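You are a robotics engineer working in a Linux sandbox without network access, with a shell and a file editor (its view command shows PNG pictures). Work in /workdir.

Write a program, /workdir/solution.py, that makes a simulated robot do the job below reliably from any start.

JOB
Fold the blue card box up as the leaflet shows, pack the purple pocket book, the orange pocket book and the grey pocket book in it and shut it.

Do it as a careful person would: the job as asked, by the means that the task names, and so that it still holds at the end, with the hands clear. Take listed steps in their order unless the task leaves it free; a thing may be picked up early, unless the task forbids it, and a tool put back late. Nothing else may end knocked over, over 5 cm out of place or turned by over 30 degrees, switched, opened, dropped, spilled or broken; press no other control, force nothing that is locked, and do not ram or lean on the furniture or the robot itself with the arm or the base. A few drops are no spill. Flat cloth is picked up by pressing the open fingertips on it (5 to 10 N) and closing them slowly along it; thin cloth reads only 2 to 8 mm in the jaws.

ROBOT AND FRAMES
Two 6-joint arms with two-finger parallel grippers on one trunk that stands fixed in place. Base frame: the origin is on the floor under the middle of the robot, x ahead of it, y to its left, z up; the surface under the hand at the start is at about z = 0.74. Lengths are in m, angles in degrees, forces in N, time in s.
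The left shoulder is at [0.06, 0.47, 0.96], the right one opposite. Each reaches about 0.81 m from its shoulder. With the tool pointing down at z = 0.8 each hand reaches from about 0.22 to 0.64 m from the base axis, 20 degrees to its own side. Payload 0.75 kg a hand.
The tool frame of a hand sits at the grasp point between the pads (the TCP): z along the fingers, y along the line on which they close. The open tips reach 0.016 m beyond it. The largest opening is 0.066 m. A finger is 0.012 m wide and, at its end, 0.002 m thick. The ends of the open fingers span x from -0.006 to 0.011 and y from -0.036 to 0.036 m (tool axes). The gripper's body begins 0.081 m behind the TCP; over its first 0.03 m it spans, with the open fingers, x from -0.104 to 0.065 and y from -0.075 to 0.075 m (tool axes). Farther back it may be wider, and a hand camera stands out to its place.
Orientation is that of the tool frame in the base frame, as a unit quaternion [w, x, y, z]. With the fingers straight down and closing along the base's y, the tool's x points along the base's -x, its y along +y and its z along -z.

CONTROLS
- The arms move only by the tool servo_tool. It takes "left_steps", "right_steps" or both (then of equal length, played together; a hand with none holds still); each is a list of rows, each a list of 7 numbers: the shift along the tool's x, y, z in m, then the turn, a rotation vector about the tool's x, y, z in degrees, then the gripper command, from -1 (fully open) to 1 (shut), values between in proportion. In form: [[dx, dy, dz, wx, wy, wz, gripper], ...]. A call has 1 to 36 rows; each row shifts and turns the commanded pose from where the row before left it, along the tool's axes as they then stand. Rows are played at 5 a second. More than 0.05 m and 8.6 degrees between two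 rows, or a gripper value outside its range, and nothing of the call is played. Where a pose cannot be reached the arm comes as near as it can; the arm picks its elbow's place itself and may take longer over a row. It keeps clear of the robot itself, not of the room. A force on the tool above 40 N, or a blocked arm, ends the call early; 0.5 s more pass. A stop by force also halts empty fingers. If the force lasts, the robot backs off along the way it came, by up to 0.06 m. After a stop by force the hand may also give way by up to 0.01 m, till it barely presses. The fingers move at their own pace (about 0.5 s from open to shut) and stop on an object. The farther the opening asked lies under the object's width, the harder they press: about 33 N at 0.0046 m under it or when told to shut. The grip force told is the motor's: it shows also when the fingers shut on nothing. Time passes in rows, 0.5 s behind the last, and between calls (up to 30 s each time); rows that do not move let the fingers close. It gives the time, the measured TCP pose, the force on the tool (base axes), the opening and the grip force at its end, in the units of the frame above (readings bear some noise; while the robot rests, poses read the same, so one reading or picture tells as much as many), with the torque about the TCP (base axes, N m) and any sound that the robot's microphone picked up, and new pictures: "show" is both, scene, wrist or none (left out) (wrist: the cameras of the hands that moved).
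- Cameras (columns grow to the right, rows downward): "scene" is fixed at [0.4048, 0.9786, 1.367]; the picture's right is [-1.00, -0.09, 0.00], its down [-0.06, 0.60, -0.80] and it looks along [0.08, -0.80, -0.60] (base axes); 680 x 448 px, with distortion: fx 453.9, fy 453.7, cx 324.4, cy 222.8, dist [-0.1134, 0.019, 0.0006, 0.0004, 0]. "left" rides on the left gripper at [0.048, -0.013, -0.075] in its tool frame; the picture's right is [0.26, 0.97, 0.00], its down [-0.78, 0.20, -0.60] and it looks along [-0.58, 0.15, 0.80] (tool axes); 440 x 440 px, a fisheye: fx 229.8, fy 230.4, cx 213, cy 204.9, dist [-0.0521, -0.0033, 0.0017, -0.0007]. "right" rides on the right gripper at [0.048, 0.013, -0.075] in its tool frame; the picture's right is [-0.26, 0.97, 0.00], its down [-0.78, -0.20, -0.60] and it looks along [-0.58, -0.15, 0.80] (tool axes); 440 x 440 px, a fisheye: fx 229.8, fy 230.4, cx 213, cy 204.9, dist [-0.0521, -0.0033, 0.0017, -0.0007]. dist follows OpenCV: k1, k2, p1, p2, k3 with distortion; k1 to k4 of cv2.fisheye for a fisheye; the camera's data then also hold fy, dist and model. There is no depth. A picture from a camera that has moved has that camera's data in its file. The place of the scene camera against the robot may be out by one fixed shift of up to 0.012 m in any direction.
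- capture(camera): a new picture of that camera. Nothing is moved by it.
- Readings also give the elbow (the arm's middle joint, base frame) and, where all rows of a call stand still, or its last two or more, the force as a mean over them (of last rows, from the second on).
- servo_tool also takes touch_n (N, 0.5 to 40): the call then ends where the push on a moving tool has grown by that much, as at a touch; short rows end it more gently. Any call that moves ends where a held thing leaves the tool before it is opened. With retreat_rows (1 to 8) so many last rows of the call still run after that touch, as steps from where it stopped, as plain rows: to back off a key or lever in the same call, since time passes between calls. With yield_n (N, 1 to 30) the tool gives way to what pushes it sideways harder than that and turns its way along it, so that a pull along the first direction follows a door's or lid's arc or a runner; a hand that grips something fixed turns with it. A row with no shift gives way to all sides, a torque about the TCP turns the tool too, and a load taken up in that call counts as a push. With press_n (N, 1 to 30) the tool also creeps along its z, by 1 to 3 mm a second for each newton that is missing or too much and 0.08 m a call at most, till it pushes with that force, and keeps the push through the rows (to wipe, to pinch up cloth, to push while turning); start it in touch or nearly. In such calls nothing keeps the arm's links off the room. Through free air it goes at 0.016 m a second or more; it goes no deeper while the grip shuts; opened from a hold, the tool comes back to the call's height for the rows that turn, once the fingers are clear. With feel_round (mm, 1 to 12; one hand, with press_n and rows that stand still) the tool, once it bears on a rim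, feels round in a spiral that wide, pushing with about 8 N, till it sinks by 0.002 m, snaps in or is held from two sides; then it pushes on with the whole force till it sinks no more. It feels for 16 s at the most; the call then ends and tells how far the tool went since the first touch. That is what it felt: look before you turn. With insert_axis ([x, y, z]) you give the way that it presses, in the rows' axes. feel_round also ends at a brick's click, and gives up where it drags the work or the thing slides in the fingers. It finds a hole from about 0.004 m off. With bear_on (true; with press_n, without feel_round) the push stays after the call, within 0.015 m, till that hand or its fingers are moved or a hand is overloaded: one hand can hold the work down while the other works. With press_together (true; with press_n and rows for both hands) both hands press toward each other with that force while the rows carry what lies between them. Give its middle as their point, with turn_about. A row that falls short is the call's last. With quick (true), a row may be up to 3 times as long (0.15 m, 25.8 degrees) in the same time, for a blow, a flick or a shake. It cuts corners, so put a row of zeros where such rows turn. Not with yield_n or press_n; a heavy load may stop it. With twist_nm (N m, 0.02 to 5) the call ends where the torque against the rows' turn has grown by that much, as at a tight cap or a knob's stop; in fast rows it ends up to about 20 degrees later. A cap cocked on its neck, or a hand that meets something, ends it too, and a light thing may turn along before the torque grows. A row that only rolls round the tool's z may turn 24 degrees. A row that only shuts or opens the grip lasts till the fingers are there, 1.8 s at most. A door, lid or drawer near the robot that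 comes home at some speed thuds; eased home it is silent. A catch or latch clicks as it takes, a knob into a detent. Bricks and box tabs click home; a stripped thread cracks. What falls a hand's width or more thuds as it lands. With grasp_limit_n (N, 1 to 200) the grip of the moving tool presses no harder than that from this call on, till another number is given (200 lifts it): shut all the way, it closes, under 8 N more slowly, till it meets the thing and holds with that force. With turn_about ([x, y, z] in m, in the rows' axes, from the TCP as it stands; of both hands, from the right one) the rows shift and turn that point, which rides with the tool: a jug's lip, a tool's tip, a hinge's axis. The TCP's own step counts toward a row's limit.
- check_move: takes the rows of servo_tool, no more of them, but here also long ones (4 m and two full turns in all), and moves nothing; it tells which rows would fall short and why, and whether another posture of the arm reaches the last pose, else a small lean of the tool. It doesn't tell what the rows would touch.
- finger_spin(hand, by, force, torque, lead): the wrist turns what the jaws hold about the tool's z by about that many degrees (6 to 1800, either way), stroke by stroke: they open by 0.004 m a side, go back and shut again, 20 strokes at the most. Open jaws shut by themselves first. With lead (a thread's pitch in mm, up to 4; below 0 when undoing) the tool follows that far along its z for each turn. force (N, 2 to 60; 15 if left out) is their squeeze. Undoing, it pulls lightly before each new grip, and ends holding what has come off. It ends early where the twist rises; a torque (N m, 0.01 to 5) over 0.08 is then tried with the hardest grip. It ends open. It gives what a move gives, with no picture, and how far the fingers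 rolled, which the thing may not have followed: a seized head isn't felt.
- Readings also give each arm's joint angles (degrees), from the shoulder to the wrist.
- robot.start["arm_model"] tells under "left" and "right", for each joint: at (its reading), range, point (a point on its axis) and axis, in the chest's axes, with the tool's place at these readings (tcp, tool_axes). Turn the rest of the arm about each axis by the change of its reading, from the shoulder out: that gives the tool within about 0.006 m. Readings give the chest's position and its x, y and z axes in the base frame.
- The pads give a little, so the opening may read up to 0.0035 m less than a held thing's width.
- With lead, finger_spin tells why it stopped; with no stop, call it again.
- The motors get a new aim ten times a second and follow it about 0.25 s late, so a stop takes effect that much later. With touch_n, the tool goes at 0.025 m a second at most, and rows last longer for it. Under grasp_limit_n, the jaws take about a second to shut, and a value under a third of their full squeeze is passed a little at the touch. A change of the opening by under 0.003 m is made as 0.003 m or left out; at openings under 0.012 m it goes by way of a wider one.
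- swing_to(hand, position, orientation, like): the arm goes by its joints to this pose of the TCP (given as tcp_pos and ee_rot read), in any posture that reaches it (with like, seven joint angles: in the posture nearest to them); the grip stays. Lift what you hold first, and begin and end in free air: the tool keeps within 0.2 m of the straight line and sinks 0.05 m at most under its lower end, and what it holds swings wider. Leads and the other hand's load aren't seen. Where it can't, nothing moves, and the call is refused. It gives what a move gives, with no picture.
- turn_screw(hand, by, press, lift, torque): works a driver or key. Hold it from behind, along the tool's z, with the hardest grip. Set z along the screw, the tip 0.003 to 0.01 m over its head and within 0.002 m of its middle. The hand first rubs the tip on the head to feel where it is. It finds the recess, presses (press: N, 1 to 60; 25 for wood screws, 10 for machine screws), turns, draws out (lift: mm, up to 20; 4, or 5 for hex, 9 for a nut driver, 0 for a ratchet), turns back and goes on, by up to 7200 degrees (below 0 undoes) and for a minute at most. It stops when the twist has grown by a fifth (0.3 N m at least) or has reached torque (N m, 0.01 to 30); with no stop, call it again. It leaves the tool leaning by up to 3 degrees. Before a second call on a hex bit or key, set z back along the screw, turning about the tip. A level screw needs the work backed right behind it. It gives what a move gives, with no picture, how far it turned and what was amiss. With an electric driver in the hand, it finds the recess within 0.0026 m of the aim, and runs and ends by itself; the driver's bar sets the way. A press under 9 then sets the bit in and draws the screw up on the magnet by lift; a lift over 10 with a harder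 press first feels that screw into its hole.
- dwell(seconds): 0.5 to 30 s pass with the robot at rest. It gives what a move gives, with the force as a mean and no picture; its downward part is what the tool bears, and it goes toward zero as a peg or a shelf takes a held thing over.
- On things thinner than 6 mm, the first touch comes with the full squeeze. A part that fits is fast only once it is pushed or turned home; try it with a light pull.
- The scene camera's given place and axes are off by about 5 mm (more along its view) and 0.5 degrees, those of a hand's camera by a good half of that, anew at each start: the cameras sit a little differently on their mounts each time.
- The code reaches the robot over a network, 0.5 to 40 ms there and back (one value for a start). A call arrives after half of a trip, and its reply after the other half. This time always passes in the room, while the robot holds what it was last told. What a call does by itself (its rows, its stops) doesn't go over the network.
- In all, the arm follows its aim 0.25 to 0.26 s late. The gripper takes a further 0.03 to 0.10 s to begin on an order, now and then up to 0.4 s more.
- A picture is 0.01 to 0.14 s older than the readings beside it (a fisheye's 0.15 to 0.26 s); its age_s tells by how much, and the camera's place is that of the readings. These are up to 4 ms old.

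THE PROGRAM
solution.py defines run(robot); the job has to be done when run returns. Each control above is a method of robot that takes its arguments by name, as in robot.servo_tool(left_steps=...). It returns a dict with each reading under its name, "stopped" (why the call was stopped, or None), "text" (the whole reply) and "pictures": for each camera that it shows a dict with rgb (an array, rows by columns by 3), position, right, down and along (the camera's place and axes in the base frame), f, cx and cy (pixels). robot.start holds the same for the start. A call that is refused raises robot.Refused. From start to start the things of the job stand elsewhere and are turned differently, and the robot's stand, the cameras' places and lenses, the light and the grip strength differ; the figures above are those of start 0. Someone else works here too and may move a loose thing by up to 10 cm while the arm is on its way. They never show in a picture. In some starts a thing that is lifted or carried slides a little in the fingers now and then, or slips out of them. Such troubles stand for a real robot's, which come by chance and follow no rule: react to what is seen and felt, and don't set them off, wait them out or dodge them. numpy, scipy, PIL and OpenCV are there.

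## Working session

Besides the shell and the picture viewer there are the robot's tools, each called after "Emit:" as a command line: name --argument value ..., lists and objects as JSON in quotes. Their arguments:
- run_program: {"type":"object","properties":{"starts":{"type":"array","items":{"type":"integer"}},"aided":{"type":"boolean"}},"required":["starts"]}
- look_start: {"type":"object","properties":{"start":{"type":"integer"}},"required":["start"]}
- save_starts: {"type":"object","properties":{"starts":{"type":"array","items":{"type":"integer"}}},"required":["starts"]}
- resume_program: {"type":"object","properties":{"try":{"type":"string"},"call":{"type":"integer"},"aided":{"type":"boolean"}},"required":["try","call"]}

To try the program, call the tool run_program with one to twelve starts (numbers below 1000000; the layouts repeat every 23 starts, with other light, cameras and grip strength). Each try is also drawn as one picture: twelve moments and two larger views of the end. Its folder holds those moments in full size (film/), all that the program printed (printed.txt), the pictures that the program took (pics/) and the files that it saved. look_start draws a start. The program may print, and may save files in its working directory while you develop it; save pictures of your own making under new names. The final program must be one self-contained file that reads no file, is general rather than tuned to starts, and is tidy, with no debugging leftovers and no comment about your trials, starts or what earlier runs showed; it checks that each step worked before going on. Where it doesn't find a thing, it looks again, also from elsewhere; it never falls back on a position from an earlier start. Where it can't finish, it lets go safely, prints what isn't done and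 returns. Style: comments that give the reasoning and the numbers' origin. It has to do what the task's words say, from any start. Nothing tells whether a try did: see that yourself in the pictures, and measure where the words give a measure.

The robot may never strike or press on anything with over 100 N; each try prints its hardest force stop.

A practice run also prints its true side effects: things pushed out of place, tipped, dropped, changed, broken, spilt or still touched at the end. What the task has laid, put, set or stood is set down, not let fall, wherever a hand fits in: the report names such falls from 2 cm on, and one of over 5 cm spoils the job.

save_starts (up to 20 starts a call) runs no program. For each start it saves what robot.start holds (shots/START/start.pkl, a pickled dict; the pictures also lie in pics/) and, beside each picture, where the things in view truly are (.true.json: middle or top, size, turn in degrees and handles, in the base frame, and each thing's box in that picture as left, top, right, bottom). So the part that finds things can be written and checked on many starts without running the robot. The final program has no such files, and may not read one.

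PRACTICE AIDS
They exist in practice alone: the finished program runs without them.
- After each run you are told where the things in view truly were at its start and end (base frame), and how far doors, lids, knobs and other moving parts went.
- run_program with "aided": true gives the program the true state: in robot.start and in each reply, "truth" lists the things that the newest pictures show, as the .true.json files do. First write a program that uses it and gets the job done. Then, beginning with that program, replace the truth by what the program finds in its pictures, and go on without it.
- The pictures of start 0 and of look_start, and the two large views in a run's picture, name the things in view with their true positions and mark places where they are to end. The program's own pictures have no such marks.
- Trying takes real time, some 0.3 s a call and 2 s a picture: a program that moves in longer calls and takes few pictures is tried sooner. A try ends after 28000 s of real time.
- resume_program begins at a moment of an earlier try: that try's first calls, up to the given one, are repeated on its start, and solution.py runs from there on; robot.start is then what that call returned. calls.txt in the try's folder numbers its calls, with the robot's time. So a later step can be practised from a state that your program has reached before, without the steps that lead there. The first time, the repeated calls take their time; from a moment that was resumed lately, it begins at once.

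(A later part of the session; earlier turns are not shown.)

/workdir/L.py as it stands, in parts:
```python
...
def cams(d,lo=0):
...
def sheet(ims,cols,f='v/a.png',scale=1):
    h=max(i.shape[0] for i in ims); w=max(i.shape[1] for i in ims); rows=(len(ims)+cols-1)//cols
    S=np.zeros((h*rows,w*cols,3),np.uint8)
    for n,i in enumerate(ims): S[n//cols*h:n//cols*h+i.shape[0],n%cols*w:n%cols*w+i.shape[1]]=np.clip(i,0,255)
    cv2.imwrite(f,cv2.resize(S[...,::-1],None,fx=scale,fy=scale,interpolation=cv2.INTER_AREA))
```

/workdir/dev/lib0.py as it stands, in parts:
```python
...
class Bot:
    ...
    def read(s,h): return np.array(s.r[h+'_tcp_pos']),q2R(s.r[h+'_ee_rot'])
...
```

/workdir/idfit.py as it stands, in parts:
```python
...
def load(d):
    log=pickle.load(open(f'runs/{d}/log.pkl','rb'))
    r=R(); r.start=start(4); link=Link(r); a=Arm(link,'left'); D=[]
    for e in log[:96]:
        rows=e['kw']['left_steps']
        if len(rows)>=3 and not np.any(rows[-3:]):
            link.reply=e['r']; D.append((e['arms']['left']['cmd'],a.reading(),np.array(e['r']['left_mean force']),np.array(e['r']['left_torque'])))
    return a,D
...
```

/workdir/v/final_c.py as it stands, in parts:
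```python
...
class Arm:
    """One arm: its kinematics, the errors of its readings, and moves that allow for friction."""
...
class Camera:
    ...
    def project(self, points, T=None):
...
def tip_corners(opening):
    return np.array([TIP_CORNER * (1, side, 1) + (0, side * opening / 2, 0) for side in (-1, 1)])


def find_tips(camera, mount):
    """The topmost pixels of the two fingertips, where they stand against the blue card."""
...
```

```bash
cd /workdir; cat src/10_base.py; cat rv.py; cat L.py; ls runs/102_start107/pics | head -50
```

```text
"""Fold a flat card blank into a box, pack three pocket books in it and shut its lid.

The steps follow the leaflet: raise the two sides, turn their four ears in, roll the front wall over
the ears until its tabs click into the base, lay the books in, fold the lid's wings and flap, and
tuck the lid in.

The arms' readings are off by several degrees, so each arm first calibrates itself and its camera on
the outline of the flat blank. From then on a model of the box (its place and the angle of each
crease) is fitted to a new picture after every move, and a move is repeated until the picture, the
jaws' opening or a click shows that it worked. Card springs back, so each crease is bent well beyond
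its angle and held there. The left hand does the folding; the right one holds the box still and
passes on books that lie out of the left one's reach.

Lengths are in mm, angles in degrees and forces in N throughout; only the robot's calls use metres.
"""
import copy
import re
from collections import deque
from contextlib import suppress
from itertools import islice, product

import cv2
import numpy as np
from scipy.ndimage import map_coordinates
from scipy.spatial.distance import cdist
from scipy.spatial.transform import Rotation

TABLE = 740.0    # the height of its top, from the robot's description
X, Y, Z = np.eye(3)


class Failed(Exception):
    """A step that did not work and cannot be repaired."""


class Stopped(Failed):
    """A move that the robot cut short."""


def vec(*values):
    return np.array(values, float)


def unit(v):
    return np.asarray(v, float) / np.linalg.norm(v)


def sin(a):
    return np.sin(np.radians(a))


def cos(a):
    return np.cos(np.radians(a))


def asin(ratio):
    return np.degrees(np.arcsin(np.clip(ratio, -1, 1)))


def acos(ratio):
    return 90 - asin(ratio)


def atan2(y, x):
    return np.degrees(np.arctan2(y, x))


def wrap(a):
    return (a + 180.0) % 360.0 - 180.0


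def rot_x(a):
    c, s = cos(a), sin(a)
    return np.array([[1, 0, 0], [0, c, -s], [0, s, c]])


def rot_y(a):
    c, s = cos(a), sin(a)
    return np.array([[c, 0, s], [0, 1, 0], [-s, 0, c]])


def rot_z(a):
    c, s = cos(a), sin(a)
    return np.array([[c, -s, 0], [s, c, 0], [0, 0, 1]])


def rot(turn):
    return cv2.Rodrigues(np.radians(np.asarray(turn, float)))[0]


def turn_of(R):
    return np.degrees(Rotation.from_matrix(R).as_rotvec())


def pose(R=np.eye(3), p=(0, 0, 0)):
    T = np.eye(4)
    T[:3, :3], T[:3, 3] = R, p
    return T


def up(height):
    return pose(p=Z * height)


def inverse(T):
    return pose(T[:3, :3].T, -T[:3, :3].T @ T[:3, 3])


def apply(T, points):
    return np.asarray(points, float) @ T[:3, :3].T + T[:3, 3]


def about(point, R):
    """The turn R about a point."""
    return pose(R, point - R @ point)


def on_table(x, y, yaw):
    return pose(rot_z(yaw), (x, y, TABLE))


def yaw_of(T):
    return atan2(T[1, 0], T[0, 0])


def blend(A, B, u):
    """The pose at the share u of the way from A to B."""
    turn = turn_of(A[:3, :3].T @ B[:3, :3])
    return pose(A[:3, :3] @ rot(turn * u), A[:3, 3] + (B[:3, 3] - A[:3, 3]) * u)


def apart(A, B):
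    """Distance and angle between two poses."""
    return np.linalg.norm(A[:3, 3] - B[:3, 3]), np.linalg.norm(turn_of(A[:3, :3].T @ B[:3, :3]))


def axes(z, y):
    """Orientation with the given z axis and, as nearly as may be, the given y axis."""
    z = unit(z)
    y = unit(np.asarray(y, float) - z * (z @ y))
    return np.column_stack([np.cross(y, z), y, z])


def gauss_newton(residuals, x, rounds=5, robust=3.0):
    """Least squares on whitened residuals; those beyond `robust` sigma count less and less."""
    x = np.array(x, float)
    for n in range(rounds):
        e = residuals(x)
        J = np.column_stack([(residuals(x + d) - e) / 1e-3 for d in 1e-3 * np.eye(len(x))])
        w = 1 / (1 + (e / robust) ** 2) if n > 1 else np.ones(len(e))
        x -= np.linalg.solve(J.T @ (J * w[:, None]), J.T @ (w * e))
    return x


exec(open('L.py').read()); import sys
def bench(run,n=None):
    d=glob.glob('runs/'+run)[0]; LOG=pickle.load(open(d+'/log.pkl','rb')); link=R(); link.reply={}
    for e in LOG:
        link.reply={**link.reply,**e['r']}
        if e['n']==n: break
    J=Packer.__new__(Packer); J.__dict__.update(e['bench']['d']); J.link=link; J.box=Box(**e['bench']['box'])
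    for k in ('left','right'):
        a=Arm.__new__(Arm); a.__dict__.update(e['arms'][k]['all']); a.link=link; setattr(J,k,a)
    J.table=Table.__new__(Table); J.table.__dict__.update(pickle.load(open(d+'/table.pkl','rb')))
    return J
P=lambda T:(*T[:2,3].astype(int).tolist(),int(yaw_of(T)))
import glob
exec(''.join(open(f).read() for f in sorted(glob.glob('/workdir/src/*.py')))+open('/workdir/dev/harness.py').read())
import json
def last(): return sorted(glob.glob('/workdir/runs/*'))[-1]
def truth0(i):
    T={}
    for c in ['scene','left','right']:
        for t in json.load(open(f'/workdir/shots/{i}/pics/000_{c}.true.json'))['things']: T[t['name'].replace('blue card box','').strip() or 'box']=t
    return T
def start(i): return pickle.load(open(f'/workdir/shots/{i}/start.pkl','rb'))
class R: pass
def cams(d,lo=0):
    "all hand pictures of a run, placed as the program had them"
    i=int(d.split('start')[-1]); LOG=pickle.load(open(d+'/log.pkl','rb')); out=[]
    link=R(); link.reply={}
    for e in LOG:
        link.reply={**link.reply,**e['r']}
        for name in ('left','right'):
            if name in e['r'].get('pictures',{}) and e['n']>lo and e['control']=='servo_tool':
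                arm=Arm.__new__(Arm); arm.__dict__.update(e['arms'][name]['all']); arm.link=link
                link.call=lambda *a,**k:e['r']; c=arm.look(); c.n=e['n']; c.name=name; c.truth=tru(link); out.append(c)
    return out
def sheet(ims,cols,f='v/a.png',scale=1):
    h=max(i.shape[0] for i in ims); w=max(i.shape[1] for i in ims); rows=(len(ims)+cols-1)//cols
    S=np.zeros((h*rows,w*cols,3),np.uint8)
    for n,i in enumerate(ims): S[n//cols*h:n//cols*h+i.shape[0],n%cols*w:n%cols*w+i.shape[1]]=np.clip(i,0,255)
    cv2.imwrite(f,cv2.resize(S[...,::-1],None,fx=scale,fy=scale,interpolation=cv2.INTER_AREA))
000_left.json
000_left.png
000_right.json
000_right.png
000_scene.json
000_scene.png
003_scene.json
003_scene.png
005_left.json
005_left.png
007_left.json
007_left.png
010_left.json
010_left.png
012_left.json
012_left.png
015_left.json
015_left.png
017_left.json
017_left.png
020_left.json
020_left.png
022_left.json
022_left.png
028_right.json
028_right.png
030_right.json
030_right.png
033_right.json
033_right.png
035_right.json
035_right.png
038_right.json
038_right.png
040_right.json
040_right.png
043_right.json
043_right.png
045_right.json
045_right.png
048_right.json
048_right.png
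051_right.json
051_right.png
```

```bash
cd /workdir; cat > ct.py <<'E'
exec(open('L.py').read()); import sys
d='runs/'+sys.argv[1]
LOG=pickle.load(open(d+'/log.pkl','rb'))
cs=[c for c in cams(d) if c.name=='right' and c.n<=38]
a=Arm.__new__(Arm); a.__dict__.update(LOG[0]['arms']['right']['all'])
ims=[]
for c in cs:
    im=np.ascontiguousarray(c.raw.astype(np.uint8))
    for corner,p in find_tips(c,a.mount):
        print(c.n,corner,p,c.project(corner,a.mount)); cv2.circle(im,tuple(p.astype(int).tolist()),4,(255,0,0),1)
    for k in tip_corners(c.opening): cv2.circle(im,tuple(c.project(k,a.mount).astype(int).tolist()),2,(0,255,0),1)
    ims.append(im)
sheet(ims,4)
E
python3 ct.py 102_start107
```

```text
25 [  7.4  -26.75  17.  ] [136.5  167.38] [151.6  171.31]
33 [ 7.4  26.75 17.  ] [271.74 154.12] [267.21 143.42]
37 [  7.4  -26.75  17.  ] [145.31 147.62] [151.6  171.31]
```

View /workdir/v/a.png

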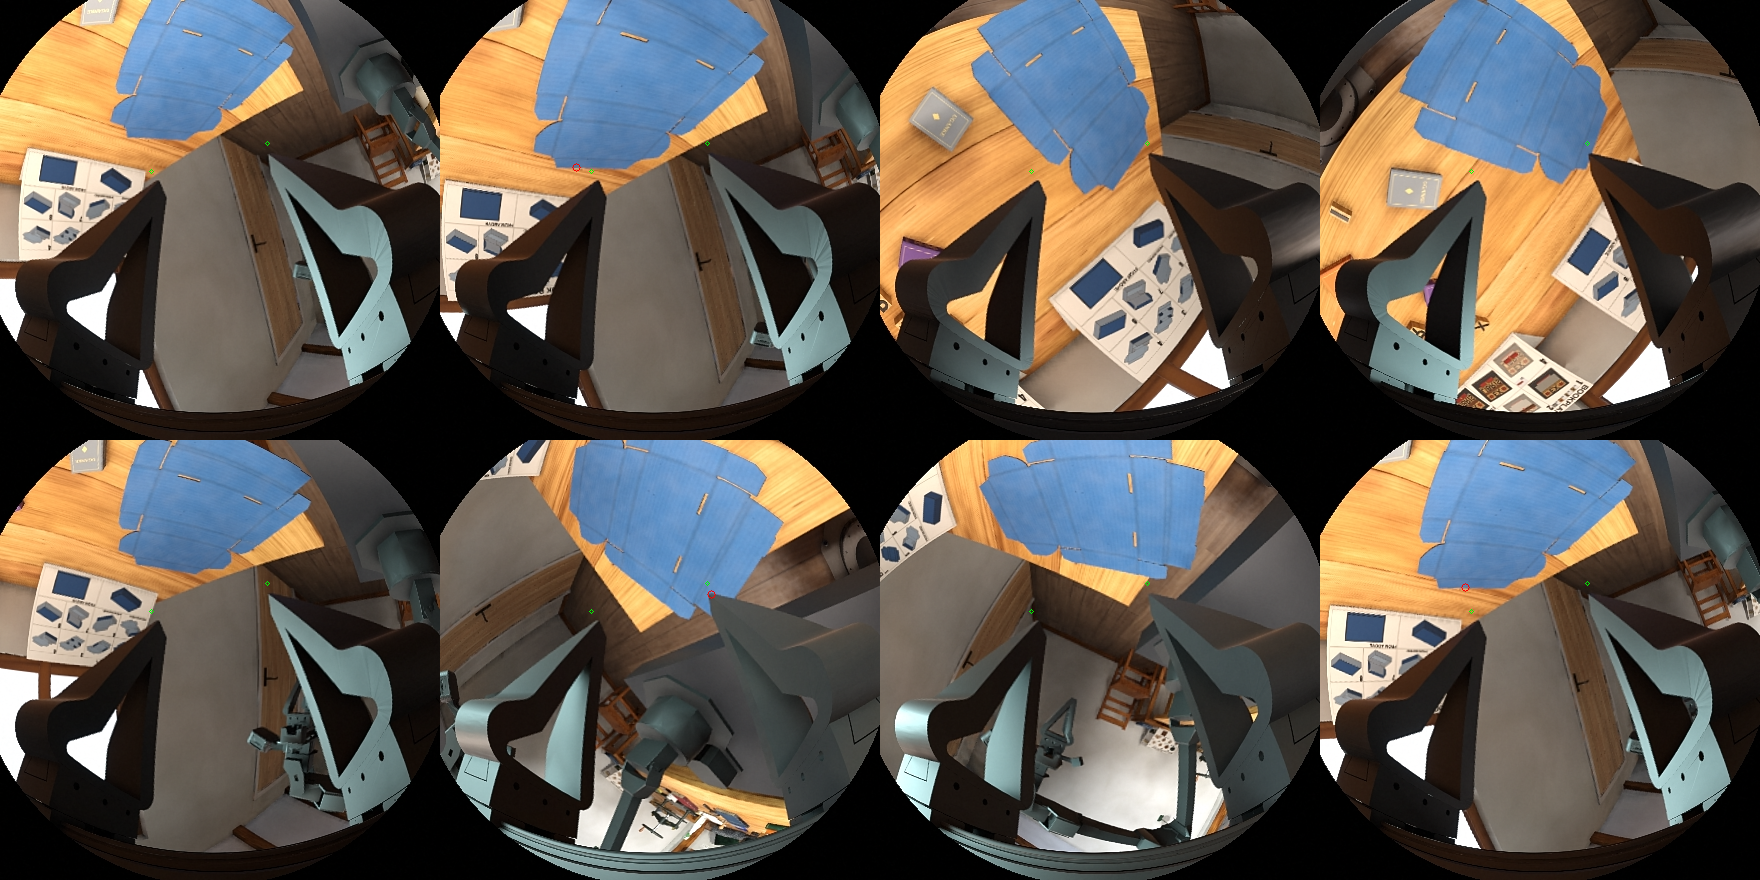

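```bash
cd /workdir; grep -n "ease(" src/*.py; cat src/65_move.py
```

```text
src/20_arm.py:115:    def ease(self, poses):
src/20_arm.py:301:            options = [T for T in options if self.ease([T]) > 5]
src/35_box.py:57:    def crease(self, name):
src/60_bench.py:47:                if arm.ease([T]) > 4:
src/65_move.py:31:            return min(arm.ease([way[-1] @ hold]), arm.ease(up(CARRY_HEIGHT) @ T @ hold for T in places))
src/65_move.py:39:            holds = [hold for hold in holds if apply(hold, BODY)[:, 2].min() > 20 and arm.ease([book @ hold]) > 3]
src/65_move.py:99:                  if arm.ease([up(30) @ T, shift @ T]) > 3 and apply(T, BODY)[:, 2].min() > TABLE + 40), None)
src/65_move.py:186:            helper = self.right.ease(place @ up(-depth) @ T for T in move[2] for depth in (0, 15))
src/65_move.py:189:            return min(helper, self.left.ease(place @ T for T in move[1]))
src/65_move.py:296:        walls += [self.box.crease(side) @ pose(rot_y(0 if self.locked else -5))
src/65_move.py:309:                 if arm.ease(place @ hold for place in (up(70) @ start, *sweep, up(70) @ sweep[-1])) > 0)
src/70_fold.py:148:    def release(self, stroke, way, tilt):
src/70_fold.py:162:        arm, crease = self.use(self.left), self.box.crease(name)
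src/70_fold.py:185:        self.release(stroke, way, stroke.top)
src/70_fold.py:202:            self.see(loose, apply(self.box.crease(name), X * (65 if self.box.angles[name] < 45 else -75)))
src/75_pack.py:178:        paths = [path for path in paths if arm.ease(place @ T for T in (up(80) @ path[0], *path)) > 0]
# ------------------------------------------------------------------ moving the books and the box

PIVOT = 75 * Y       # about this point the half-folded box turns in the least room
# Books are carried just over the 23 mm blocks on the table, and so cannot fall far if they slip.
# At that height they go round the box's side and in between its back ears.
CARRY_HEIGHT = 34
WAY_IN = np.array([(165, 120, 0), (0, 120, 0), (0, 4, 0)])


def low_points(poses):
    """The box's middle, and the points of a hand in some poses that are low enough to meet things on the table."""
    points = np.vstack([np.zeros(3)] + [apply(T, HAND_POINTS) for T in poses])
    return points[points[:, 2] < 30]


class Mover(Bench):
    """Carrying the books, and sliding the box to where the arms can work on it."""

    def way_in(self, book, goal):
        """The places that a book passes on its way into the box."""
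        x, y, _ = apply(inverse(self.box.place), book[:3, 3])
        passed = 0 if x > 110 and y < 120 else 1 if y > 110 else 2
        return [pose(goal[:3, :3], point) for point in apply(self.box.place, WAY_IN[passed:])]

    def plan_carry(self, arm, book, goal, boxed):
        """The least tilted hold across a book that serves all the way: (hold, places to pass), or None.

        A book may be laid either way round. Only a nearly upright hand fits between the box's walls."""
        def room(hold, way):
            places = [blend(book, way[0], u) for u in (0, 1 / 3, 2 / 3)] + way
            return min(arm.ease([way[-1] @ hold]), arm.ease(up(CARRY_HEIGHT) @ T @ hold for T in places))

        ways = [[*(self.way_in(book, end) if boxed else ()), end] for end in (goal, goal @ pose(rot_z(180)))]
        tilts, sides = (range(-20, 21, 5), (-4, 0, 4)) if boxed else (range(-45, 46, 5), range(-12, 13, 3))
        for tilt, side in sorted(product(tilts, sides), key=lambda lean: abs(lean[0]) + 4 * abs(lean[1])):
            # Leaning sideways lowers one of the open fingertips, which has to stay off the table.
            height = max(6, 1.5 + WIDE / 2 * sin(abs(side)))
            holds = [tool_at(height * Z, rot_y(side) @ rot_x(tilt) @ axes(-Z, way * X)) for way in (1, -1)]
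            holds = [hold for hold in holds if apply(hold, BODY)[:, 2].min() > 20 and arm.ease([book @ hold]) > 3]
            plans = list(product(holds, ways))
            rooms = [room(*plan) for plan in plans]
            if max(rooms, default=0) > 3:
                return plans[np.argmax(rooms)]
        return None

    def room_for(self, book, places):
        """Table.room for a book, among the other books and with the box at any of `places`."""
        things = [apply(other, BOOK_CORNERS) for other in self.books.values() if other is not book]
        things += [apply(place, np.vstack(self.box.corners())) for place in places]
        return self.table.room(self.table.free, things)

    def bare_spots(self, book, places, near):
        """Where a book could lie on the table with the box at any of `places`, the nearest to `near` first."""
        room = self.room_for(book, places)
        spots = [on_table(*spot) for spot in product(range(260, 540, 20), range(-300, 241, 20), range(0, 180, 30))]
        spots.sort(key=lambda spot: np.linalg.norm(spot[:2, 3] - near))
        # The outline takes in the open fingers.
        outline = np.array([(x, y, 0) for x in (-36, 0, 36) for y in (-41, -14, 14, 41)])
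        return (spot for spot in spots if room(apply(spot, outline)) > 18)

    def leaves_room(self, place):
        """Whether the box at a place leaves a bare spot at which one arm can pass a book to the other."""
        room = self.room_for(None, [place])
        # A book's corners lie 49 mm from its middle. The left hand has to stand upright there; the right one may lean.
        return any(room(spot[None]) > 66 for spot in filled(np.mgrid[280:500:10, -100:200:10])
                   if np.hypot(*spot - self.left.shoulder[:2]) < 600
                   and np.hypot(*spot - self.right.shoulder[:2]) < 670)

    def plan_leg(self, book, goal, boxed):
        """The arm, hold and way of a book's next move: to its goal, or else to where the other arm takes over.

        None if there is no such move."""
        arms = (self.left, self.right)
        for arm in arms:
            plan = self.plan_carry(arm, book, goal, boxed)
            if plan:
                return (arm, *plan)
        first = [arm for arm in arms if self.plan_carry(arm, book, book, False)]
        second = [arm for arm in arms if self.plan_carry(arm, goal, goal, boxed)]
        for spot in self.bare_spots(book, [self.box.place], (380, 40)) if first else ():
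            if any(self.plan_carry(arm, pose(p=12 * arm.sign * Y) @ spot, goal, boxed) for arm in second):
                for arm in first:
                    plan = self.plan_carry(arm, book, spot, False)
                    if plan:
                        return (arm, *plan)
        return None

    def draw_in(self, colour):
        """Press the fingertips on a book that is too far off to be gripped, and drag it towards the nearer shoulder."""
        book = self.whereabouts(colour)
        arm, room = self.use(self.nearer_arm(book[1, 3])), self.room_for(book, [self.box.place])
        inward = unit((arm.shoulder - book[:3, 3]) * (1, 1, 0))
        pull = max((rot_z(turn) @ inward for turn in (0, 25, -25, 50, -50)),
                   key=lambda pull: min(room(apply(book, BOOK_CORNERS) + 30 * pull), 18))
        top, across, shift = apply(book, BOOK[2] * Z), np.cross(Z, inward), pose(p=30 * pull)
        presses = (tool_at(top, rot(across * lean) @ axes(-Z, way * across))
                   for lean in range(0, 61, 10) for way in (1, -1))
        T = next((T for T in presses
                  if arm.ease([up(30) @ T, shift @ T]) > 3 and apply(T, BODY)[:, 2].min() > TABLE + 40), None)
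        if T is None or room(apply(shift @ book, BOOK_CORNERS)) < 0:
            raise Failed("a book lies out of reach")
        say("draw", arm.name, np.round(T[:3, 2], 2), np.round(pull, 2))
        arm.go(up(6) @ T, self.headroom(), 30)
        arm.move(up(6) @ T, 30, speed=20, within=1.5)
        arm.follow([(T, None)], speed=2)
        # The pads grip it twice as well as the table does.
        arm.follow([(T, None), (shift @ T, None)], push=3 * pull - 8 * Z, speed=5)
        arm.rise(self.headroom())
        self.note(colour, shift @ book)

    def carry(self, arm, book, hold, way):
        """Carry a book past some places and set it down at the last. Returns where it now lies."""
        goal = way[-1]
        arm.go(up(20) @ book @ hold, self.headroom(), WIDE)
        arm.move(up(20) @ book @ hold, WIDE, speed=20, within=1.5)
        arm.follow([(book @ hold, None)], speed=6)
        arm.follow([(book @ hold, 0)], rest=5, grasp_limit_n=20)
        # Only if the box stands between the book and the first of these places is it lifted over the walls.
        rim = apply(self.box.place, self.box.rim())
        near = cdist(rim[:, :2], np.linspace(book[:2, 3], way[0][:2, 3], 30)).min(1) < (55 if len(way) != 2 else 0)
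        height = max(CARRY_HEIGHT + 6, rim[near, 2].max(initial=0) - TABLE + 18)
        start, first = arm.raised(book @ hold, height), arm.raised(way[0] @ hold, height)
        say("carry", arm.name, "gap", round(arm.gap(), 1), "h", round(height), len(way), "tilt", np.round(np.degrees(np.arcsin(hold[:2, 2]))))
        onward = [(arm.raised(T @ hold, CARRY_HEIGHT + 6), None) for T in way for _ in range(2)]
        for move in (lambda: arm.follow([(start, None)], speed=10),
                     lambda: arm.follow([(first, None)], speed=18, turn_speed=5.5),
                     lambda: arm.follow(onward, speed=12),
                     lambda: arm.move(up(8) @ goal @ hold, speed=10, within=1.5),
                     lambda: arm.follow([(up(-1) @ goal @ hold, None)], speed=3)):
            # The pads give, so a held book reads about a millimetre less than its width.
            if not 49 < arm.gap() < 57:
                raise Stopped("the book is not in the jaws")
            move()
        # The jaws open only just, since the fingers' backs may be wedged against the books beside it.
        with suppress(Stopped):
            arm.follow([(goal @ hold, arm.gap() + 3.5)], rest=2)
        arm.rise(self.headroom())
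        return goal

    def bring(self, colour, place, boxed):
        """Get a book from wherever it lies to a place on the table or, if `boxed`, to one in the box frame."""
        arm, slipped = self.nearer_arm(self.whereabouts(colour)[1, 3] + 60), False
        for count in range(16):
            goal = self.box.place @ place if boxed else place
            book = self.inspect(arm, colour, self.whereabouts(colour))
            if book is None:
                self.find_books([colour])
                arm = self.nearer_arm(self.whereabouts(colour)[1, 3])
                continue
            self.note(colour, book)
            book = self.whereabouts(colour)
            miss = np.abs(apply(inverse(goal) @ book, BOOK_CORNERS)).max(0) - BOOK / 2
            # A book that has merely dropped into its place is taken up again and set down.
            if (miss[:2] < (vec(6, 8) + max(0, count - 5) if boxed else 15)).all() and not (slipped and count < 9):
                return
            leg = self.plan_leg(book, goal, boxed)
            if not leg:
                self.attempt(self.draw_in, colour)
                continue
            seen_by, (arm, hold, way) = arm, leg
            # An arm takes a book only where its own camera has just seen it.
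            if arm is not seen_by:
                continue
            slipped = self.attempt(self.carry, arm, book, hold, way) is None
            under_hand = on_table(*apply(arm.here(), TIP)[:2], yaw_of(arm.here() @ inverse(hold)))
            # The box may have been pushed aside meanwhile, and the book's place in it with it.
            if boxed and len(way) > 1:
                self.see()
            self.note(colour, under_hand if slipped else way[-1])
        raise Failed("the %s book does not get to its place" % colour)

    def reach(self, left, options=(1, -1), right=lambda option: [], pressed=(), suits=lambda place: True):
        """Make sure that the arms can do a move, if need be by sliding the box on the table.

        `left(option)` and `right(option)` list the hands' poses in the box frame; the usual options
        are the two ways round of the jaws. `pressed` lists points that the table has to bear, and `suits`
        is a further test of the box's place. Returns the best option."""
        moves = [(option, left(option), right(option)) for option in options]
        moves = [(*move, low_points(move[1] + move[2])) for move in moves]
        bare = self.table.room(self.table.free | self.table.air)

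        def room(place, move):
            # The right hand works at the box's right side, which has to face that arm, or the arms would cross.
            if move[2] and place[1, 0] > -0.6:
                return -100
            helper = self.right.ease(place @ up(-depth) @ T for T in move[2] for depth in (0, 15))
            if helper < 0 or bare(apply(place, move[3])) < 3:
                return min(helper, -1)
            return min(helper, self.left.ease(place @ T for T in move[1]))

        def merit(move):
            # Of the options that are easy enough, the one with the least swing of the joints wins.
            ease = room(self.box.place, move)
            if ease < 8:
                return ease
            return min(ease, 25) + 10 - np.abs(self.left.joints(self.box.place @ move[1][0]) - self.left.aim).max() / 36

        def best_route(books, slack):
            # A few steps more are worth it for a place that leaves the arms more room.
            best, most, longest = None, 4, np.inf
            for route in self.routes(self.margins(books, slack)):
                if len(route) > longest or most > 12:
                    break
                ease = max(room(route[-1], move) for move in moves) if self.borne(route[-1], pressed) > 8 else 0
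                if ease > most and suits(route[-1]):
                    best, most, longest = route, ease, min(longest, len(route) + 3)
            return best

        for _ in range(10):
            move = max(moves, key=merit)
            if merit(move) > 2.5 and self.borne(self.box.place, pressed) > 0 and suits(self.box.place):
                hand = apply(self.box.place, move[3])
                offsets = [np.abs(apply(inverse(book), hand)) for book in self.books.values()]
                if all((offset > BOOK / 2 + (4, 4, 22)).any(1).all() for offset in offsets):
                    return move[0]
                self.make_way([self.box.place], [hand])
                continue
            # If there is no other way, books are moved, and then the box may brush what it should keep clear of.
            for slack, books in ((slack, books) for slack in (0, 20) for books in (self.books, {})):
                route = best_route(books, slack)
                if route:
                    break
            else:
                break
            if books is self.books:
                self.attempt(self.slide, route, slack)
            else:
                self.make_way(route, [apply(place, np.vstack(self.box.corners())) for place in route])
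            self.see()
        raise Failed("the box cannot be brought within reach")

    def keep_off(self):
        """Each stroke drags the box by a centimetre or so. If it has crept up to something, slide it back."""
        margins = self.margins(self.books, 0)
        if margins(self.box.place)[0] < -22:
            route = next((route for route in islice(self.routes(margins), 150) if margins(route[-1])[0] > 0), None)
            if route:
                with suppress(Failed):
                    self.attempt(self.slide, route)
                self.see()

    def make_way(self, route, shapes):
        """Lay the book that reaches farthest into some shapes aside, clear of the box's route."""
        colour = max(self.books, key=lambda colour: max(inside(hull(shape), p) for shape in shapes
                                                        for p in apply(self.books[colour], BOOK_CORNERS)))
        spot = next(self.bare_spots(self.books[colour], route, (330, -90)), None)
        if spot is None:
            raise Failed("there is no room on the table")
        self.bring(colour, spot, False)

    def borne(self, place, pressed=()):
        """How far the box at a place is from tipping off the table, also when it is pressed at some points."""
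        # The open box's weight centres about 30 mm behind the middle of its base. Shutting the lid
        # shifts it by as much, and any one move may drag the box by up to 25 mm more.
        spots = [(30 * Y, 55)] + [(point, 0) for point in pressed]
        return min(inside(self.table.top, apply(place, point)) - margin for point, margin in spots)

    def margins(self, books, slack):
        """A function that tells how far the box at a place is clear of other things, of the robot's
        stand and of tipping off the table."""
        rim, table = self.box.rim(), self.table
        lying = [apply(book, BOOK_CORNERS) for book in books.values()]
        rooms = table.room(table.free | table.air), table.room(np.ones_like(table.free), lying)

        def margins_at(place):
            points = apply(place, rim)
            return vec(*(room(points) - 12 + slack for room in rooms),
                       points[:, 0].min() - STAND_FRONT + 10, self.borne(place) - 5)
        return margins_at

    def routes(self, margins):
        """All ways along which the box can be slid and turned in small steps, the shortest first."""
        start, first = self.box.place, margins(self.box.place)
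        queue, seen = deque([((0, 0, 0), [start], first)]), {(0, 0, 0)}
        # Pressed on, the flat blank slides but does not turn; that takes a wall to hold it by.
        steps = np.eye(3, dtype=int)[:3 if any(self.box.angles[side] > 70 for side in SIDES) else 2]
        while queue:
            (x, y, turn), route, before = queue.popleft()
            yield route
            for cell in [(x + a, y + b, (turn + c) % 48) for a, b, c in (*steps, *-steps)]:
                if cell not in seen:
                    seen.add(cell)
                    place = pose(p=15 * vec(*cell[:2], 0)) @ start @ about(PIVOT, rot_z(7.5 * cell[2]))
                    after = margins(place)
                    # Where the box already lies too close to something, it must hardly get closer.
                    if (after >= np.where(before < 0, first - 3.5, 0)).all():
                        queue.append((cell, route + [place], after))

    def slide(self, route, slack=0, sides=SIDES):
        """Slide the box as far along a route as one sweep takes it: by a standing wall, or else by its base."""
        if self.box.lid_angle() > 120:
            raise Failed("the box is out of reach, and its lid covers the walls")
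        arm, start, margins = self.use(self.left), self.box.place, self.margins(self.books, slack)
        # A loose side stays where it is left, so it is held leaning a little inwards.
        walls = [pose(rot_z(90), WALL_MIDDLE * Y)] * self.locked
        walls += [self.box.crease(side) @ pose(rot_y(0 if self.locked else -5))
                  for side in sides if self.box.angles[side] > 70]
        holds = [wall @ tool_at(22 * Z, rot_x(tilt) @ axes(-Z, way * X))
                 for tilt in (0, -25, 25) for wall in walls for way in (1, -1)]
        gripped = bool(holds)
        holds = holds or [tool_at((0, y, CARD - 0.2), rot_z(spin) @ DOWN) for y in (45, 80) for spin in (0, 180)]
        pivot = pose(p=PIVOT)
        sweeps = [[blend(start @ pivot, goal @ pivot, u) @ inverse(pivot) for u in np.linspace(0, 1, 13)]
                  for goal in route[:0:-1] if apart(start, goal)[1] < 130]
        # A sweep over more than one step cuts the route's corners, so it is checked anew.
        least = np.minimum(margins(start), 0) - 4
        clear = (sweep for sweep in sweeps if sweep is sweeps[-1] or all((margins(T) > least).all() for T in sweep))
        plans = ((sweep, hold) for sweep in clear for hold in holds
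                 if arm.ease(place @ hold for place in (up(70) @ start, *sweep, up(70) @ sweep[-1])) > 0)
        sweep, hold = next(plans, (None, None))
        if sweep is None:
            raise Failed("the box is out of reach")
        say("slide", sweep[-1][:2, 3], round(yaw_of(sweep[-1])))
        stops, end = [(place @ hold, None) for place in sweep], sweep[-1] @ hold
        if gripped:
            self.approach(up(38) @ hold, 30)
            self.play([(hold, None)], speed=10)
            self.play([(hold, 0)], rest=2, grasp_limit_n=200)
            arm.follow(stops, speed=10, turn_speed=3)
            arm.follow([(end, 24)], rest=1)
        else:
            self.approach(up(4) @ hold, WIDE)
            self.play([(hold, None)], speed=2)
            # The pads grip the card twice as well as the table does, which resists with about 4 N.
            drag = 4 * unit((end - start @ hold)[:3, 3] + 1e-6)
            arm.follow(stops, push=drag - 10 * Z, speed=8, turn_speed=3)
        arm.follow([(end, None), (up(70) @ end, None)])
        self.box.place = sweep[-1]
```

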